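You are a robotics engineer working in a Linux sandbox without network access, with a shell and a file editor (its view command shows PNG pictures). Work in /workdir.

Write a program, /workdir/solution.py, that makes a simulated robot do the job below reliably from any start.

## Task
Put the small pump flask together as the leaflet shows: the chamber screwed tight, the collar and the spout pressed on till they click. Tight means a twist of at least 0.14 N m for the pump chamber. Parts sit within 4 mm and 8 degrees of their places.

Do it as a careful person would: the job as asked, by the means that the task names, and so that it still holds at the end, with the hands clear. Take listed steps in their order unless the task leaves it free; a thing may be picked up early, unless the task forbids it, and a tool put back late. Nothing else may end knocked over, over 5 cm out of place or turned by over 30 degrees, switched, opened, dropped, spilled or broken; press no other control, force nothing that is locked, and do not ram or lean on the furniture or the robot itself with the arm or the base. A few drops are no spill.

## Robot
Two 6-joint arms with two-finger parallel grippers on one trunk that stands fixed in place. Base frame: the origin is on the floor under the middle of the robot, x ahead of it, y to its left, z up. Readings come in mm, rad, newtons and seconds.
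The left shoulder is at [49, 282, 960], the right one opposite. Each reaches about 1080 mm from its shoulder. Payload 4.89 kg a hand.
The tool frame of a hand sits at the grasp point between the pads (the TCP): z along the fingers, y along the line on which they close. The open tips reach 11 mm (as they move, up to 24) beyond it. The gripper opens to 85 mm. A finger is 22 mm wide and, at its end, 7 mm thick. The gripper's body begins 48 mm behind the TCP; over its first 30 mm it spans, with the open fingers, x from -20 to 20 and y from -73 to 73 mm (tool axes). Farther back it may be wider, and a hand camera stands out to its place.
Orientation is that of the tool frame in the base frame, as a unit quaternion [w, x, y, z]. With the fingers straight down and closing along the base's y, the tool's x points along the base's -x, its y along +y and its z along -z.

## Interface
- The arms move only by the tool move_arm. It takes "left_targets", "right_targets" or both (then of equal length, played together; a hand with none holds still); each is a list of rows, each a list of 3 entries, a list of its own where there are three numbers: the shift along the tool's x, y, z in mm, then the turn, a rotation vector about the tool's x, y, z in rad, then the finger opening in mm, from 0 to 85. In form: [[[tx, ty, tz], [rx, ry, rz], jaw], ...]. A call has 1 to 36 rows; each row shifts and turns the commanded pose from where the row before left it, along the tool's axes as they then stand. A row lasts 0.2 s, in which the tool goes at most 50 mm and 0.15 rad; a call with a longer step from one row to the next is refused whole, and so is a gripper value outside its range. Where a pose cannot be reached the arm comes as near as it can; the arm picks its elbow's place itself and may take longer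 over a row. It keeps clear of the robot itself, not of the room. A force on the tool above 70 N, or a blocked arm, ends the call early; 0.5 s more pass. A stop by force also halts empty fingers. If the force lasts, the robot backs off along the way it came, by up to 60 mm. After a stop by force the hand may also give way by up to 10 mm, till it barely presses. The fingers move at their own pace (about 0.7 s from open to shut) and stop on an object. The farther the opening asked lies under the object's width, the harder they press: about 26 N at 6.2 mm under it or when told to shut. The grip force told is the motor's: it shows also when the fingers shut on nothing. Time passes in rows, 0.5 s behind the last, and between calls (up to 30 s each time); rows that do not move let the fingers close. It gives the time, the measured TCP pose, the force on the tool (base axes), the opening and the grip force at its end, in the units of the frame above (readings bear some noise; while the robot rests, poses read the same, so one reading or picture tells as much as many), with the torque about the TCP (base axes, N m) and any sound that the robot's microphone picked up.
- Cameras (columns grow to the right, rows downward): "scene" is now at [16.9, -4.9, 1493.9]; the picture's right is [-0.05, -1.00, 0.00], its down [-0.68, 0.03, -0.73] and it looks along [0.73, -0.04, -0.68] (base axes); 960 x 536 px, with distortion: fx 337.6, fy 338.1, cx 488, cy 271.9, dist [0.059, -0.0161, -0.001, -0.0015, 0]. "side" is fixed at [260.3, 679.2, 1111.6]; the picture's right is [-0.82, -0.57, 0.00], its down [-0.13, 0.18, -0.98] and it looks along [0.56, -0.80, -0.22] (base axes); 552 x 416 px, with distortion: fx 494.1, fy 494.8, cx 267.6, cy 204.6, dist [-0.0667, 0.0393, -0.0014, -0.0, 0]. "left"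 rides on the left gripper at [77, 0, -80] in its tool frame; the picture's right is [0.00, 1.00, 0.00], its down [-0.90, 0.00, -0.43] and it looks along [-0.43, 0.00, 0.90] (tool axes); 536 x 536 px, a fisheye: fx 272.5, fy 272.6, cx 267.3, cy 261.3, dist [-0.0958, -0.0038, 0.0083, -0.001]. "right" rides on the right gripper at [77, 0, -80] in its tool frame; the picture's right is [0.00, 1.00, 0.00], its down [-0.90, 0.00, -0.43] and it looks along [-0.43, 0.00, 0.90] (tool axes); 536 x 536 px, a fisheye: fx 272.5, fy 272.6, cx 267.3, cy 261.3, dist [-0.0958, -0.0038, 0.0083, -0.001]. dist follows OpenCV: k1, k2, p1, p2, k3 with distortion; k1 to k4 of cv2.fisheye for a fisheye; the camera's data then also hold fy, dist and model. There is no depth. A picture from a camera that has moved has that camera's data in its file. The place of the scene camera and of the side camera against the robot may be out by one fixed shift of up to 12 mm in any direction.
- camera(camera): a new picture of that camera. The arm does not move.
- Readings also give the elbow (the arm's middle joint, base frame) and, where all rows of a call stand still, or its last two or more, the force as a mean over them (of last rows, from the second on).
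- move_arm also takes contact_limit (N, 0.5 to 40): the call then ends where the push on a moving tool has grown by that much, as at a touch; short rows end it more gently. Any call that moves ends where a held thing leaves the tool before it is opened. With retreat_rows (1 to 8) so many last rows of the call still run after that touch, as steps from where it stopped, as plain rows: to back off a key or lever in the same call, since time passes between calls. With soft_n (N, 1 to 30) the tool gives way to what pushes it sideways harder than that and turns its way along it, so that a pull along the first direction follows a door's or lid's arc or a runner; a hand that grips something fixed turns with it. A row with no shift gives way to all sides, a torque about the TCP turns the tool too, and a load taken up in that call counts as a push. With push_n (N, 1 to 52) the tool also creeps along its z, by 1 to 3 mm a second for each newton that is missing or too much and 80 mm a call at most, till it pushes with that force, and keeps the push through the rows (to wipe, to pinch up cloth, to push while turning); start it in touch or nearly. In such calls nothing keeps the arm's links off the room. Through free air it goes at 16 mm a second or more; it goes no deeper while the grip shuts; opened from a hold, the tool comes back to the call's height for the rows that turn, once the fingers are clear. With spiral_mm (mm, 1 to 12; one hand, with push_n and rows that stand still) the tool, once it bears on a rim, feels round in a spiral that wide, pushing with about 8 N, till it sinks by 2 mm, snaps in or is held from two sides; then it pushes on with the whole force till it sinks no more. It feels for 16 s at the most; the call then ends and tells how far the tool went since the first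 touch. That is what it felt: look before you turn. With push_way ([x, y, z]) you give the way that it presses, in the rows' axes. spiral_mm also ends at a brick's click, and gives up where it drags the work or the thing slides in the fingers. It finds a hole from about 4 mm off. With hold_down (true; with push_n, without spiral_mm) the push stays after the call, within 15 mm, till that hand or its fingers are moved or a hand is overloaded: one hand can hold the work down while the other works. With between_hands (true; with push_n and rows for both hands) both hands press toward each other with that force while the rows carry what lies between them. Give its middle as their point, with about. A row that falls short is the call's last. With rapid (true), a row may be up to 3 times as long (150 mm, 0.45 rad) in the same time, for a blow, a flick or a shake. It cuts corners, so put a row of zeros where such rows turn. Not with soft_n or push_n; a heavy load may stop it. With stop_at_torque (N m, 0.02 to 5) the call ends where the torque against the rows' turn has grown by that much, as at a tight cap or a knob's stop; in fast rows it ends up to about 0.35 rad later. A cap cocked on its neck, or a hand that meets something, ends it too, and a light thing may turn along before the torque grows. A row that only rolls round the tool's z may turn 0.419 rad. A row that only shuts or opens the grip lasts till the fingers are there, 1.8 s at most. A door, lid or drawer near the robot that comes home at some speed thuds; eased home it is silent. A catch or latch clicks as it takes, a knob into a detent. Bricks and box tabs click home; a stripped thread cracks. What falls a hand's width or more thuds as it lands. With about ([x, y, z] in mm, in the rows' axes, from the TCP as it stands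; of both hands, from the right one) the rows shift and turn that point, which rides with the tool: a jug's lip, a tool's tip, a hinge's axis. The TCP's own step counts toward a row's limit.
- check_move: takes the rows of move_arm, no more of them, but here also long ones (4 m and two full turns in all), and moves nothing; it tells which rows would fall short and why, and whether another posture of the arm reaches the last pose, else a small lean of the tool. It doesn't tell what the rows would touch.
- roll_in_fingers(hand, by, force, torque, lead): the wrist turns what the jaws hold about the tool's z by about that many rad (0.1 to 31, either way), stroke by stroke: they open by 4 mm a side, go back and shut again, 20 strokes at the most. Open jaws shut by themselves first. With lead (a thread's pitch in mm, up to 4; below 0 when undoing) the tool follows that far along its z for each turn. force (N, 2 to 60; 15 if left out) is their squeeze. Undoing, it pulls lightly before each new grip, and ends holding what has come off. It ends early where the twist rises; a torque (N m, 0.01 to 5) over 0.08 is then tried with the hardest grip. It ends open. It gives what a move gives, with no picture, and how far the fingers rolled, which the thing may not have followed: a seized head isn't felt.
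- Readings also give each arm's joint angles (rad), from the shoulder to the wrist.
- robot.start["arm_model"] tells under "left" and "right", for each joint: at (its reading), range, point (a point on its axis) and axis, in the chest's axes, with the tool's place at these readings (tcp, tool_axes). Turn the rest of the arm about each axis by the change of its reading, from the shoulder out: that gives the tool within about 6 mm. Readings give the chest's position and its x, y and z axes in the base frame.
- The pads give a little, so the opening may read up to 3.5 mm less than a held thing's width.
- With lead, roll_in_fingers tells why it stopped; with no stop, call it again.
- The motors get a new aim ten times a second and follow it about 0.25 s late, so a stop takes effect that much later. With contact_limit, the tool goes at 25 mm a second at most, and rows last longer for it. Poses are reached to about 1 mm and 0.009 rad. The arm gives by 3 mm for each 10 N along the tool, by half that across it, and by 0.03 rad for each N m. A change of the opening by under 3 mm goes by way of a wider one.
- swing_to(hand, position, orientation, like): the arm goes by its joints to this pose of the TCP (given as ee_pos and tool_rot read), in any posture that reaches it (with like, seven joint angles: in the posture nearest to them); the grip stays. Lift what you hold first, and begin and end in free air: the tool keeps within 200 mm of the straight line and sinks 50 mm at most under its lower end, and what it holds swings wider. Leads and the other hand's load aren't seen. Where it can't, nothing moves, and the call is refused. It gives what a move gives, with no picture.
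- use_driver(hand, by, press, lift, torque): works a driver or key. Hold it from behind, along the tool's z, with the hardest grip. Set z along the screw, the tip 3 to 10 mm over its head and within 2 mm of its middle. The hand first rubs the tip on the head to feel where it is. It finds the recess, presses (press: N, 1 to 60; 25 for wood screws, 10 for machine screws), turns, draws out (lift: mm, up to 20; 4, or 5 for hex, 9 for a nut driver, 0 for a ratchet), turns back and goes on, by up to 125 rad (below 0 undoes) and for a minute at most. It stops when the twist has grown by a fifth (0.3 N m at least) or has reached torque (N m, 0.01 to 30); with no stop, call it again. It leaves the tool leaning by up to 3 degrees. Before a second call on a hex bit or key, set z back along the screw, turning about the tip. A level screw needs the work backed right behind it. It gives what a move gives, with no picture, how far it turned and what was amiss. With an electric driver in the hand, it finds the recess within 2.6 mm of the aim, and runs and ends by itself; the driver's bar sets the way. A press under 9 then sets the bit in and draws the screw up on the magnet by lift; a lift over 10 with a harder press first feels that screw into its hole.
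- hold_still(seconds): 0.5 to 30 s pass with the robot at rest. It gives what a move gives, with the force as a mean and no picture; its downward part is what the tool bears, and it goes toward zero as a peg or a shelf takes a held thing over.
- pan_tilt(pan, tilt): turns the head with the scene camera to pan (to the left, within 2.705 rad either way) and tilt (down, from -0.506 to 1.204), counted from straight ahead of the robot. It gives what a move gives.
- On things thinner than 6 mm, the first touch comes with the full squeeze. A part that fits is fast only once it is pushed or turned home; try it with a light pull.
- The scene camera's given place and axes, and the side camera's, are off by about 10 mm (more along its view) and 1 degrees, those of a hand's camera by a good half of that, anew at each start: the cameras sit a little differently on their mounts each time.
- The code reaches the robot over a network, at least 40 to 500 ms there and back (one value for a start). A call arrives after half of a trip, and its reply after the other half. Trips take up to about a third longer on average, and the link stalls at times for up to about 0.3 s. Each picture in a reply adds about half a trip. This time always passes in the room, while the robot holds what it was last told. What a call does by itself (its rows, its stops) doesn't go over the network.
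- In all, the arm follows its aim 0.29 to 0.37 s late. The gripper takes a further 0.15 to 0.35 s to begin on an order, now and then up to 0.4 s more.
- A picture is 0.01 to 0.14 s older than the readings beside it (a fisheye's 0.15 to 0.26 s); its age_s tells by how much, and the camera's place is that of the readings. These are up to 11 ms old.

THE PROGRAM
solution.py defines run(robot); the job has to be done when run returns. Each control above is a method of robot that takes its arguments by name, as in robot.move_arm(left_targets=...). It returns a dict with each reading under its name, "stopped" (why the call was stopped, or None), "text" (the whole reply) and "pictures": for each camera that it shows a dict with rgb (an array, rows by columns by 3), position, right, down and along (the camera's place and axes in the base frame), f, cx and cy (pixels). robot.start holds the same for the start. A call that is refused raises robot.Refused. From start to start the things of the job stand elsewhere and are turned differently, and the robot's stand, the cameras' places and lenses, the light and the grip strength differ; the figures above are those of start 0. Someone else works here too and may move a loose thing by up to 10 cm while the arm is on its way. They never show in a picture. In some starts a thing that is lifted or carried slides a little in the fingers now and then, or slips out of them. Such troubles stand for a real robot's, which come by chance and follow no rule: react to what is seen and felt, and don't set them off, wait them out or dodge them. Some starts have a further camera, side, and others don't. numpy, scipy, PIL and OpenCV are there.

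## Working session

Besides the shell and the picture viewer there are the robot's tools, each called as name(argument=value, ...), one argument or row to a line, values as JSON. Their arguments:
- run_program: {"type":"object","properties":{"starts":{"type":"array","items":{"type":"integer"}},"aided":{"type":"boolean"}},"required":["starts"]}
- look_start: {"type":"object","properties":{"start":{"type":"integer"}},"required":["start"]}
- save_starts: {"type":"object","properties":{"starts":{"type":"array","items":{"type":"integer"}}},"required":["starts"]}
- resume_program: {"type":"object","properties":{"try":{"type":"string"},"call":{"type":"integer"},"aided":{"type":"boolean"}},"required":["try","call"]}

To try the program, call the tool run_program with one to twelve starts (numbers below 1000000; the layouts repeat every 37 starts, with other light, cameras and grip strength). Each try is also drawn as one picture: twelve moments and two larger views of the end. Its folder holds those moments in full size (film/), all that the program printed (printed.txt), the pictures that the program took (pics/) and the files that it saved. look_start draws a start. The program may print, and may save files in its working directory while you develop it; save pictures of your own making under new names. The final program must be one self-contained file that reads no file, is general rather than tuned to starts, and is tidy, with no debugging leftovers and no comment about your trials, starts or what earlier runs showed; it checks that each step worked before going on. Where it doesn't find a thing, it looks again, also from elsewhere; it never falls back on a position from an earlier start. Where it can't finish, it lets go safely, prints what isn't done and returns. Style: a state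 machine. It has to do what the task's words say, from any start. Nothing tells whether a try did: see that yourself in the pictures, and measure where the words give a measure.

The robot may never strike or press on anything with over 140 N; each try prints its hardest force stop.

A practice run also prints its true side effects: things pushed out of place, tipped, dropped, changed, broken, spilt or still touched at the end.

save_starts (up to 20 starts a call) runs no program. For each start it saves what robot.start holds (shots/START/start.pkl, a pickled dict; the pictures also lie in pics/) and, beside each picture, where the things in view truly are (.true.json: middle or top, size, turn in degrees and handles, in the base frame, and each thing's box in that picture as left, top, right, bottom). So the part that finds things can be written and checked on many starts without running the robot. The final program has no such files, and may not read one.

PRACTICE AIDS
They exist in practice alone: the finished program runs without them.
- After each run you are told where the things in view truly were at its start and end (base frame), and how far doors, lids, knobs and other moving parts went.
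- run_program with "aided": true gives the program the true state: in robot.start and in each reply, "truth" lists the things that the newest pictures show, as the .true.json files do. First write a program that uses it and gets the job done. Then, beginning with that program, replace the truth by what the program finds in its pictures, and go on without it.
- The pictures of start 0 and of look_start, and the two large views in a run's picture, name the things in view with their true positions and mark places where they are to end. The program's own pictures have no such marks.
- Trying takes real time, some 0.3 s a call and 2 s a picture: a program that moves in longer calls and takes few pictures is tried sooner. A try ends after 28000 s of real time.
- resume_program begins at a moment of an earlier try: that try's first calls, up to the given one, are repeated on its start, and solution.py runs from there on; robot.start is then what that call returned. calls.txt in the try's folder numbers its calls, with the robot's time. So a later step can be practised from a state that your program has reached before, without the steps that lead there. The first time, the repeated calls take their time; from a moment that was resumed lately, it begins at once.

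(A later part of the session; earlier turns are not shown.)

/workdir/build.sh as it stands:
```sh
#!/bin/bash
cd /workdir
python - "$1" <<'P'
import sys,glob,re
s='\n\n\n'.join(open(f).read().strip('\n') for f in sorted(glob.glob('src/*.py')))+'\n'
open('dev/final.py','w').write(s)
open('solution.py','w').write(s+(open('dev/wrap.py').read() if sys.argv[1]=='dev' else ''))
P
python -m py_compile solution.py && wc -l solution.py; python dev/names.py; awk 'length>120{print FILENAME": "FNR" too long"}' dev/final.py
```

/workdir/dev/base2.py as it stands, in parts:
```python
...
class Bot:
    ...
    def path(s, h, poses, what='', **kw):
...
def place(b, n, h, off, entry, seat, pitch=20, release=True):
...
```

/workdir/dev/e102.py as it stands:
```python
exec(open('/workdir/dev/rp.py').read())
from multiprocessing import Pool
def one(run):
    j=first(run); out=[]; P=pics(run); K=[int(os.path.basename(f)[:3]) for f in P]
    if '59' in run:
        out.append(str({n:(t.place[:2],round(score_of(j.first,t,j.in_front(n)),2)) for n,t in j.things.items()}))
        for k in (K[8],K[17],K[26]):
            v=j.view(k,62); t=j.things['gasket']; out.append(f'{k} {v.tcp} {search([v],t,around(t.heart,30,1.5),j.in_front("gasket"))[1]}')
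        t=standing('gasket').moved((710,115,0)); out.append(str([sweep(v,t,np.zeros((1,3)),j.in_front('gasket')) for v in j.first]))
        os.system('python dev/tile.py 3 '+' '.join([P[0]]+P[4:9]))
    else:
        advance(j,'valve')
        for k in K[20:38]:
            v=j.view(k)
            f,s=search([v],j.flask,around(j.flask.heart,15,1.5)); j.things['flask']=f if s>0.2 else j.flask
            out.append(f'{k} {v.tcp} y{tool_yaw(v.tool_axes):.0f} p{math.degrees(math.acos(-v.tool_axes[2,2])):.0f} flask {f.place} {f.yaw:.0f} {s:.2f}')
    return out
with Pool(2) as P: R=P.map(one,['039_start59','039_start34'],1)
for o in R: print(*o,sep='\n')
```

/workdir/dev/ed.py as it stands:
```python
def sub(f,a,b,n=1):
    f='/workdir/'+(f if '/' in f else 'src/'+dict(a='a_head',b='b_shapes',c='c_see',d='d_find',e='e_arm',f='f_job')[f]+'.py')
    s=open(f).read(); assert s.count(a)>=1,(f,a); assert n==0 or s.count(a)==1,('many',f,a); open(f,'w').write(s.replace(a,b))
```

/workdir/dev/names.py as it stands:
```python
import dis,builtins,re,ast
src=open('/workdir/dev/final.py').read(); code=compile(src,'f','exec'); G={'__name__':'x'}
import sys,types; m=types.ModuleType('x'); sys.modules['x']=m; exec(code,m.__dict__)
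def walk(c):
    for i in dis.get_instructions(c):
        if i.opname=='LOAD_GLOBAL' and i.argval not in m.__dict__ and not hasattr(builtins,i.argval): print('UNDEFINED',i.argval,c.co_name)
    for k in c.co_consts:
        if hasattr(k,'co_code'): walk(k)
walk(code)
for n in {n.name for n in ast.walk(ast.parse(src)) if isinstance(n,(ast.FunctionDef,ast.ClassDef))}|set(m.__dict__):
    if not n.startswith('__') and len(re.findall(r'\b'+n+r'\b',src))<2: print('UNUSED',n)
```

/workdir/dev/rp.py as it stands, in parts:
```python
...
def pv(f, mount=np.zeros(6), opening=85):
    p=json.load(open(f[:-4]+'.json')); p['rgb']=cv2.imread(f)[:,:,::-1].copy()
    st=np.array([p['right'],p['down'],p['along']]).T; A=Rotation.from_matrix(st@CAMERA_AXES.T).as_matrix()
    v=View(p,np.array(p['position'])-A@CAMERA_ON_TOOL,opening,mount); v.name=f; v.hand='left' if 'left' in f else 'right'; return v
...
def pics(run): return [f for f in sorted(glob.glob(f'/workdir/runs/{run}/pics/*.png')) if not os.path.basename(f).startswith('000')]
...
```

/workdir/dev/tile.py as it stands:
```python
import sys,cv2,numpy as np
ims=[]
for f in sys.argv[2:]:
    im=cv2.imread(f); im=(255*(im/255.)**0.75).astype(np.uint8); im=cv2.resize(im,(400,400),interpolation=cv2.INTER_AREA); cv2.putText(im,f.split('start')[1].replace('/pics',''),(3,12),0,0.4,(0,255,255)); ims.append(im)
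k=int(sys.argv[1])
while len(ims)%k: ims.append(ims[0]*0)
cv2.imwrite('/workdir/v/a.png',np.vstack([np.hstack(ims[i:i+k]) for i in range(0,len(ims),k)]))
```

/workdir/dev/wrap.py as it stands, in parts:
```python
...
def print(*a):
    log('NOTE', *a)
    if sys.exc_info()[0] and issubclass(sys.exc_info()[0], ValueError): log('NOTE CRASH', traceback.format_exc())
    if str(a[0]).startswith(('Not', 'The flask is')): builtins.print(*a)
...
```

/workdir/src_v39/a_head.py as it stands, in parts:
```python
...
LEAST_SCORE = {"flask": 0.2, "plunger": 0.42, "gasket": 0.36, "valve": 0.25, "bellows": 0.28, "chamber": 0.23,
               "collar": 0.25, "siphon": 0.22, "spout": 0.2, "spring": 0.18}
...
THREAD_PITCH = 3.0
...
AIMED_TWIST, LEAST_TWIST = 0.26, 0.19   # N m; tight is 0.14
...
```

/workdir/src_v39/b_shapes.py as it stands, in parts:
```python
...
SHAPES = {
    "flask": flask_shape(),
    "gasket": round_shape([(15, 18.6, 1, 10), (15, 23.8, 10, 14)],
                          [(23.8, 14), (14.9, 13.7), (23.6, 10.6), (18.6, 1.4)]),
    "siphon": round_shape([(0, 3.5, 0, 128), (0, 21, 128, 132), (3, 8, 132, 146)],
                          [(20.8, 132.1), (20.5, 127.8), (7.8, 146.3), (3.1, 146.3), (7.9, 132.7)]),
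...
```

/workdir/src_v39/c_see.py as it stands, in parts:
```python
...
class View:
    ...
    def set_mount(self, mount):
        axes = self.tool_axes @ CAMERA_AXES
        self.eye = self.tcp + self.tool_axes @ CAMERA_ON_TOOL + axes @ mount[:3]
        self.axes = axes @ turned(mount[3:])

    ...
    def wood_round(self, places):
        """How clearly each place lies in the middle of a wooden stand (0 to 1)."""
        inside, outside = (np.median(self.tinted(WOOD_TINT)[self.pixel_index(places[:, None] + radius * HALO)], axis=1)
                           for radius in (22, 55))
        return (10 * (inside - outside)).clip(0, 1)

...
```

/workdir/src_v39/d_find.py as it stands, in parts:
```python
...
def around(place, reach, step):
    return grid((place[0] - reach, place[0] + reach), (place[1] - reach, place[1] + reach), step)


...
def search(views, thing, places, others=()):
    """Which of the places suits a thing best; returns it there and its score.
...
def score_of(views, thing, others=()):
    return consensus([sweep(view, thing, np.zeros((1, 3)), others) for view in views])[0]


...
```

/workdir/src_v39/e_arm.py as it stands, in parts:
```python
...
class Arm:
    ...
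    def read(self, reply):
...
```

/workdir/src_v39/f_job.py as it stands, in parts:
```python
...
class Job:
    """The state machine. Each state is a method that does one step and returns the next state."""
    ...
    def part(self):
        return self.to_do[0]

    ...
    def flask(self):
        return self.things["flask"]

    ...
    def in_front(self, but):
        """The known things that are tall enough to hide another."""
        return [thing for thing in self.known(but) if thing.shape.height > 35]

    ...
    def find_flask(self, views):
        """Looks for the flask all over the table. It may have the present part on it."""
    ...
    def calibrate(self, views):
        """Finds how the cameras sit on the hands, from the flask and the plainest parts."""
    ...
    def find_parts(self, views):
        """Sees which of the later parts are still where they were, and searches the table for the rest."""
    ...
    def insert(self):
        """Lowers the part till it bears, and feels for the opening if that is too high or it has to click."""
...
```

View /workdir/v/a.png

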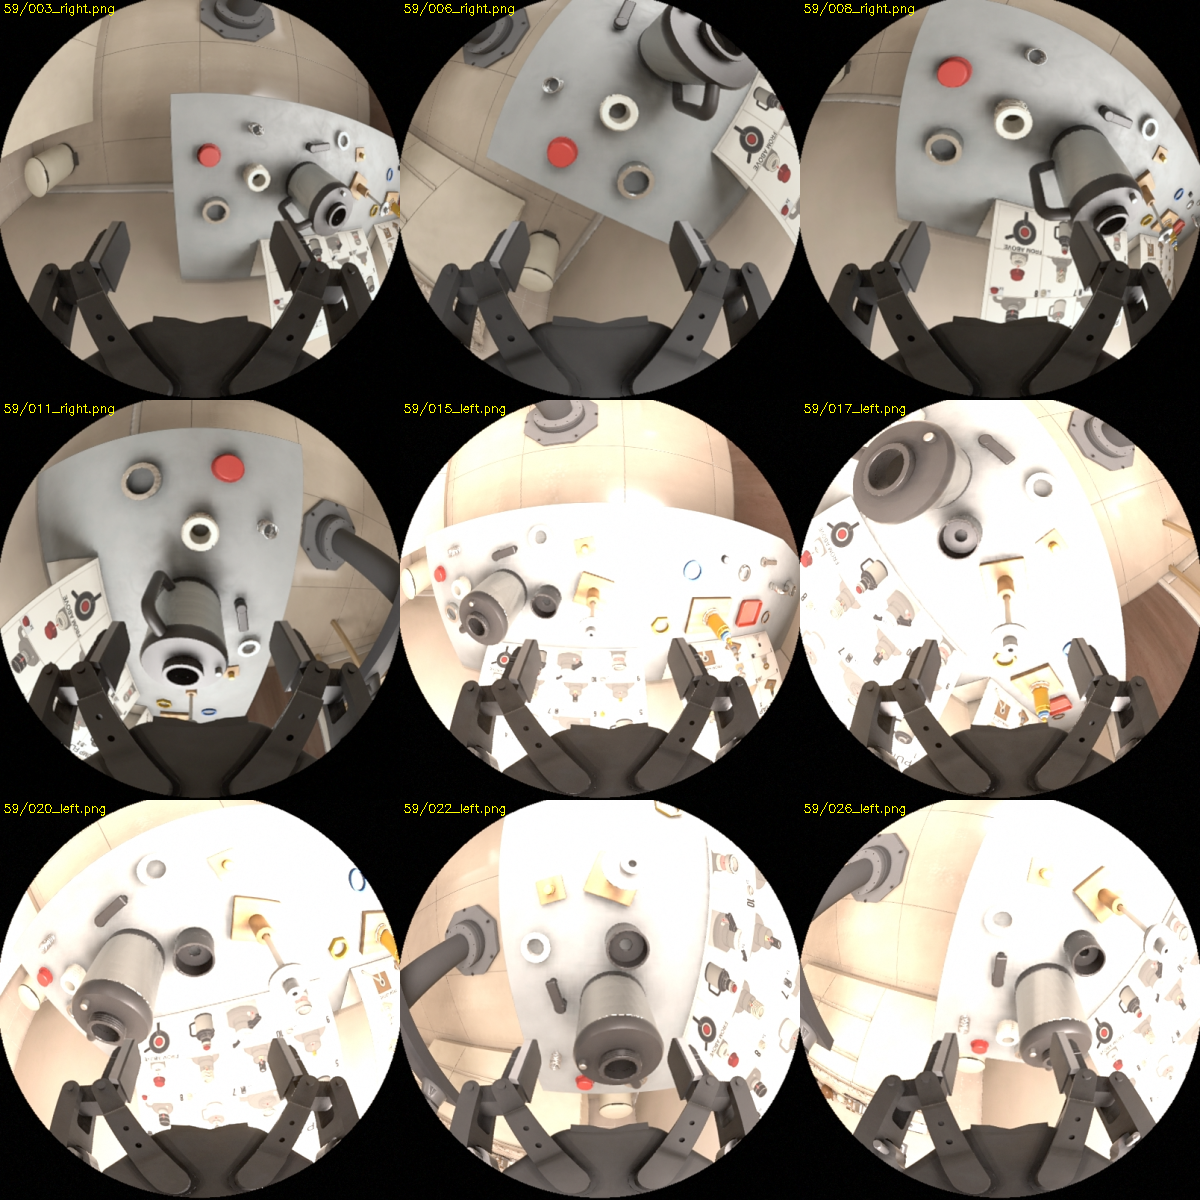

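```bash
cd /workdir && export OMP_NUM_THREADS=1 && cat > dev/e104.py <<'P'
import glob,cv2,numpy as np,os
R=[];seen=set()
for d in sorted(glob.glob('runs/0*'))[::-1]:
    s=d.split('start')[1]
    if s in seen: continue
    for h in ('left','right'):
        F=[f for f in sorted(glob.glob(d+f'/pics/0*_{h}.png')) if '/000' not in f][:4]
        if len(F)==4: seen.add(s); R.append((np.round([(cv2.imread(f).min(2)>245).mean() for f in F[::2]],2).tolist(),s,h))
print(len(seen)); print(sorted(R)[::-1][:14])
P
python dev/e104.py > v/o2 &
cat > dev/e105.py <<'P'
exec(open('/workdir/dev/rp.py').read())
T=dict(gasket=(710,115),siphon=(830,219),valve=(737,204),chamber=(845,119))
_f=fine_mount
def fine_mount(v,t,m):
    r=_f(v,t,m); print('mount',*r); return r[0],1
for g in (1,2,3):
    def pg(f,m=np.zeros(6),o=85):
        v=pv(f,m,o)
        if 'left' in f: v.image=cv2.GaussianBlur(255*(v.lens['rgb'].astype(np.float32)/255)**g,(0,0),0.7)
        return v
    print('gamma',g); j=Job(Fake); P=pics('039_start59'); V=[pg(f) for f in P[:8]]
    j.calibrate({j.arms[0]:V[:4],j.arms[1]:V[4:]}); j.find_flask(V); j.find_parts(V); print('bystanders',len(j.bystanders),'leaflet',j.leaflet.place)
    W=V[4:]+[pg(P[8],j.arms[1].mount,62)]
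    for n,p in T.items():
        t=j.things.get(n)
        if t: S=[search([v],t,around(t.heart,30,1.5),j.in_front(n)) for v in W]; print(' ',n,t.place[:2]-p,'%.2f'%score_of(V,t,j.in_front(n)),'least',LEAST_SCORE[n],['%.2f/%.0f'%(s,math.dist(f.place[:2],p)) for f,s in S])
        else: print(' ',n,'missing')
P
time python dev/e105.py; wait; cat v/o2; sed -i "s/\['039_start59','039_start34'\]/['039_start34']/" dev/e102.py; python dev/e102.py
```

```text
gamma 1
mount [-0.02  7.68  3.02 -0.34  0.14  0.05] 0.6218828173395887
mount [-1.25 -3.39 -7.67  0.18  0.    0.08] 0.42633690651792916
bystanders 22 leaflet [987.5 130.  740. ]
  gasket missing
  siphon [-1.33  1.99] 0.38 least 0.22 ['0.45/2', '0.55/3', '0.71/1', '0.38/1', '0.63/1']
  valve [-0.6  -1.55] 0.37 least 0.25 ['0.53/3', '0.55/3', '0.58/2', '0.52/2', '0.51/5']
  chamber [-0.09  0.6 ] 0.42 least 0.23 ['0.44/1', '0.56/3', '0.49/1', '0.58/1', '0.47/0']
gamma 2
mount [-0.01  7.68  3.01 -0.35  0.14  0.05] 0.6215556976240402
mount [-0.27 -3.92 -7.46  0.11 -0.12 -0.17] 0.4430030038843045
bystanders 29 leaflet [987.5 130.  740. ]
  gasket [-0.2   0.46] 0.38 least 0.36 ['0.33/1', '0.49/2', '0.41/9', '0.58/2', '0.26/2']
  siphon [-1.99  1.22] 0.46 least 0.22 ['0.56/1', '0.77/3', '0.81/1', '0.37/1', '0.90/2']
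  valve [-1.18 -1.6 ] 0.44 least 0.25 ['0.65/3', '0.72/7', '0.68/3', '0.63/2', '0.56/4']
  chamber [0.42 0.81] 0.42 least 0.23 ['0.44/2', '0.58/4', '0.46/1', '0.58/1', '0.49/1']
gamma 3
mount [ 0.01  7.67  3.   -0.35  0.13  0.07] 0.6208310632310415
mount [-3.64 -4.24 -8.66  0.31  0.32  0.18] 0.5823308403802422
bystanders 38 leaflet [985.  127.5 740. ]
  gasket [-1.17 -0.11] 0.46 least 0.36 ['0.34/2', '0.48/1', '0.43/10', '0.58/1', '0.28/2']
  siphon [-1.41  0.66] 0.65 least 0.22 ['0.64/1', '0.86/1', '0.92/2', '0.67/1', '0.87/2']
  valve [ -2.   -13.03] 0.41 least 0.25 ['0.58/10', '0.50/14', '0.70/4', '0.67/15', '0.55/11']
  chamber [-1.56  1.03] 0.46 least 0.23 ['0.42/2', '0.63/2', '0.44/2', '0.56/2', '0.47/3']
110
[([0.26, 0.36], '59', 'left'), ([0.08, 0.03], '36', 'left'), ([0.03, 0.01], '124', 'left'), ([0.01, 0.02], '27', 'right'), ([0.01, 0.01], '36', 'right'), ([0.01, 0.01], '124', 'right'), ([0.01, 0.0], '60', 'right'), ([0.0, 0.01], '31', 'right'), ([0.0, 0.01], '27', 'left'), ([0.0, 0.01], '25', 'right'), ([0.0, 0.01], '24', 'right'), ([0.0, 0.01], '200', 'right'), ([0.0, 0.01], '200', 'left'), ([0.0, 0.01], '162', 'right')]
94 [850.9   97.62 974.43] y-22 p20 flask [908.54  -7.83 740.  ] 176 0.35
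97 [847.6   98.92 842.63] y-22 p20 flask [909.08  -7.84 740.  ] -11 0.29
101 [847.46  96.84 786.32] y-22 p20 flask [909.08  -7.84 740.  ] -11 0.00
108 [908.24  -5.67 997.29] y-27 p20 flask [908.65  -7.47 740.  ] 176 0.31
113 [903.86  -5.19 953.97] y-27 p20 flask [908.73  -7.66 740.  ] 176 0.24
121 [901.48  -5.27 936.56] y-27 p20 flask [907.14  -7.83 740.  ] 176 0.25
130 [904.92  -1.79 935.79] y-72 p20 flask [907.84  -8.54 740.  ] 172 0.27
138 [905.31  -1.78 934.44] y-71 p21 flask [908.22  -8.5  740.  ] 174 0.34
146 [905.6   -2.22 935.43] y-71 p21 flask [910.38  -9.34 740.  ] 171 0.39
154 [909.53  -3.57 933.97] y-72 p21 flask [913.9  -10.71 740.  ] 166 0.40
161 [911.16  -4.27 934.06] y-71 p21 flask [915.5  -11.04 740.  ] 165 0.42
169 [912.66  -4.89 933.34] y-72 p21 flask [915.43 -11.51 740.  ] 164 0.45
177 [911.81  -4.37 931.63] y-71 p21 flask [917.09 -12.12 740.  ] 159 0.39
185 [914.18  -5.77 931.14] y-72 p21 flask [918.36 -13.76 740.  ] 160 0.51
193 [915.1   -6.57 930.68] y-71 p21 flask [919.47 -13.75 740.  ] 158 0.54
200 [916.01  -8.51 929.68] y-71 p21 flask [920.69 -15.71 740.  ] 155 0.55
217 [913.35 -12.8  976.96] y-23 p21 flask [920.16 -16.15 740.  ] 136 0.43
221 [712.56 197.96 988.71] y-18 p20 flask [920.1  -16.58 740.  ] 20 0.37
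real	1m6.005s
user	1m12.243s
sys	0m0.765s
```

```bash
cd /workdir && export OMP_NUM_THREADS=1 && python - <<'P'
import sys; sys.path.insert(0,'dev')
from ed import sub
sub('c', '''        self.image = cv2.GaussianBlur(picture["rgb"].astype(np.float32), (0, 0), 0.7)
''', '''        self.colours = cv2.GaussianBlur(picture["rgb"].astype(np.float32), (0, 0), 0.7)
        self.glare = max(float(np.mean(picture["rgb"].min(2) > 245)) - 0.05, 0)   # the share that is washed out
        self.image = 255 * (self.colours / 255) ** (1 + 8 * self.glare)
''')
sub('c', "(self.image @ np.float32(tint) / (self.image.sum(2) + 40))", "(self.colours @ np.float32(tint) / (self.colours.sum(2) + 40))")
sub('d', '''    its colour, and the pale siphon counts double over its stand.
''', '''    its colour, the pale siphon counts double over its stand, and the white gasket needs less in a glare.
''')
sub('d', '''        scores[seen] *= 1 + view.wood_round(thing.place + shifts[seen])
    return scores
''', '''        scores[seen] *= 1 + view.wood_round(thing.place + shifts[seen])
    return scores * (1 + 2 * view.glare) if shape is SHAPES["gasket"] else scores
''')
sub('f', '''            axis, sunk = self.flask.place, min(THREAD_PITCH * done / 360, part.bears - part.seat)
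''', '''            if math.dist(axis, self.flask.place) > 7:   # if it is nearer, the fingers draw it to the axis
                axis = self.flask.place
            sunk = min(THREAD_PITCH * done / 360, part.bears - part.seat)
''')
sub('f', "if np.mean(twists[-2:]) > AIMED_TWIST:", "if np.mean(twists[-2:]) > AIMED_TWIST or min(twists[-3:]) > LEAST_TWIST:")
P
sed -i -e 's/for g in (1,2,3)/for g in (1,)/' -e "s/if 'left' in f: v.image=.*/pass/" dev/e105.py; python dev/e105.py & 
python - <<'P'
import glob,os
F=[]
for r,i in (('039_start32',9),):
    P=[f for f in sorted(glob.glob(f'runs/{r}/pics/*.png')) if '/000' not in f]; F+=[P[4],P[i],P[i+5]]
for r in ('039_start33','038_start25'):
    P=[f for f in sorted(glob.glob(f'runs/{r}/pics/*.png')) if '/000' not in f]
    k=max(i for i in range(len(P)-3) if all('left' in f for f in P[i:i+4]) and int(P[i+3].split('/')[-1][:3])-int(P[i].split('/')[-1][:3])<10); F+=[P[0],P[k-5],P[k-4]]
os.system('python dev/tile.py 3 '+' '.join(F))
P
wait; ./build.sh
```

```text
gamma 1
mount [-0.02  7.7   3.01 -0.34  0.14  0.05] 0.6219356144720042
mount [ 0.09 -3.34 -5.99  0.09 -0.21  0.24] 0.3866936979824007
bystanders 37 leaflet [987.5 130.  740. ]
  gasket [-0.97 -1.15] 0.49 least 0.36 ['0.48/1', '0.82/5', '0.71/7', '0.85/2', '0.41/2']
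  siphon [-1.76  1.76] 0.38 least 0.22 ['0.48/1', '0.63/3', '0.73/2', '0.41/3', '0.73/2']
  valve [ 0.51 -1.69] 0.44 least 0.25 ['0.56/2', '0.55/2', '0.57/2', '0.57/3', '0.54/4']
  chamber [1.27 1.1 ] 0.36 least 0.23 ['0.44/1', '0.62/5', '0.42/2', '0.57/2', '0.51/2']
1673 solution.py
```

View /workdir/v/a.png

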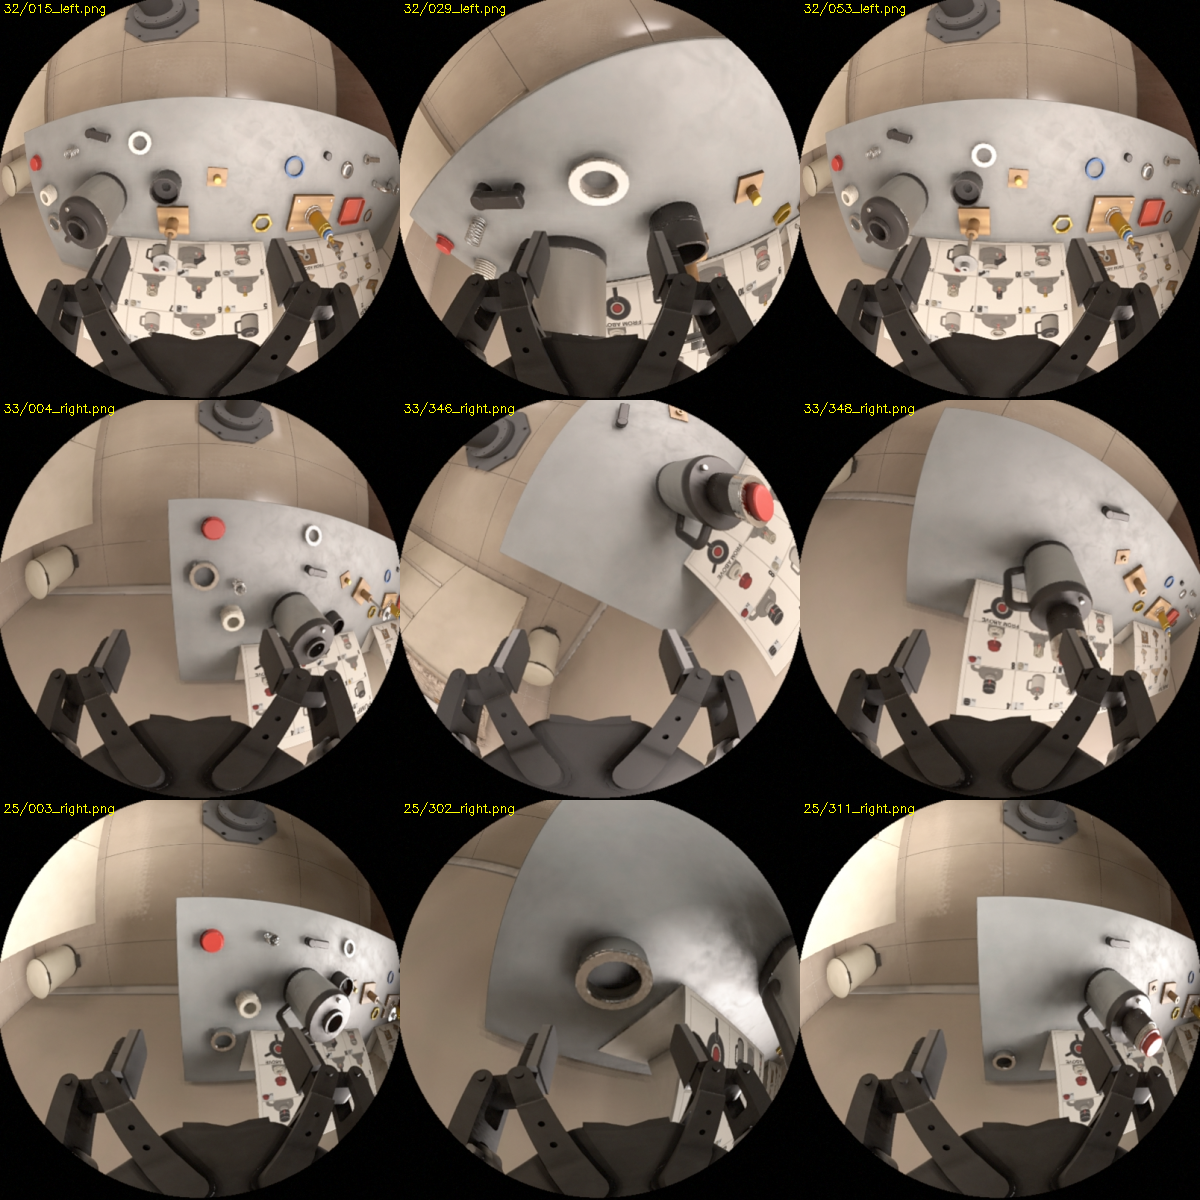

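```bash
cd /workdir && export OMP_NUM_THREADS=1 && cat > dev/e106.py <<'P'
exec(open('/workdir/dev/rp.py').read())
k=int(sys.argv[1]); j=Job(Fake); V=[pv(f) for f in pics('039_start59')[k:k+8]]
try: j.calibrate({j.arms[0]:V[:4],j.arms[1]:V[4:]})
except Setback as e: print(k,e)
W=V[4:]; m0=j.arms[1].mount
for name,m in (('again',m0),('zero',np.zeros(6))):
    for i in range(3):
        for v in W: v.set_mount(m)
        m,a=fine_mount(W,j.things,m); print(k,name,m,round(a,2))
P
python dev/e106.py 0 > v/o1 & python dev/e106.py 9; wait; cat v/o1
```

```text
9 again [-3.62 -4.09 -7.75  0.41  0.26  0.29] 0.57
9 again [-3.6  -4.06 -7.73  0.41  0.25  0.31] 0.57
9 again [-3.55 -4.08 -7.75  0.41  0.23  0.33] 0.57
9 zero [-1.38 -3.52  3.39 -0.4   0.01  0.07] 0.31
9 zero [-3.84 -2.4  -2.75 -0.23  0.26  0.25] 0.35
9 zero [-4.01 -3.43 -6.06  0.3   0.32  0.21] 0.43
0 the views of a hand camera do not agree
0 again [-3.58 -4.1  -8.1   0.37  0.34  0.08] 0.51
0 again [-3.6  -4.08 -8.03  0.38  0.34  0.06] 0.51
0 again [-3.63 -4.08 -8.05  0.38  0.35  0.05] 0.52
0 zero [-2.19 -0.78 -1.6  -0.03  0.25  0.29] 0.35
0 zero [-3.12 -2.93 -2.92 -0.02  0.27  0.33] 0.37
0 zero [-2.27 -3.09 -5.32  0.32  0.17 -0.13] 0.42
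```

```bash
cd /workdir && python - <<'P'
import sys; sys.path.insert(0,'dev')
from ed import sub
sub('f', '''            arm.mount, agreement = fine_mount(views[arm], self.things, arm.mount)
''', '''            for _ in range(3):
                arm.mount, agreement = fine_mount(views[arm], self.things, arm.mount)
                if agreement > 0.55:
                    break
''')
P
./build.sh && cp -r src src_v40 && cp solution.py dev/sol_v40.py
```

```text
1676 solution.py
```

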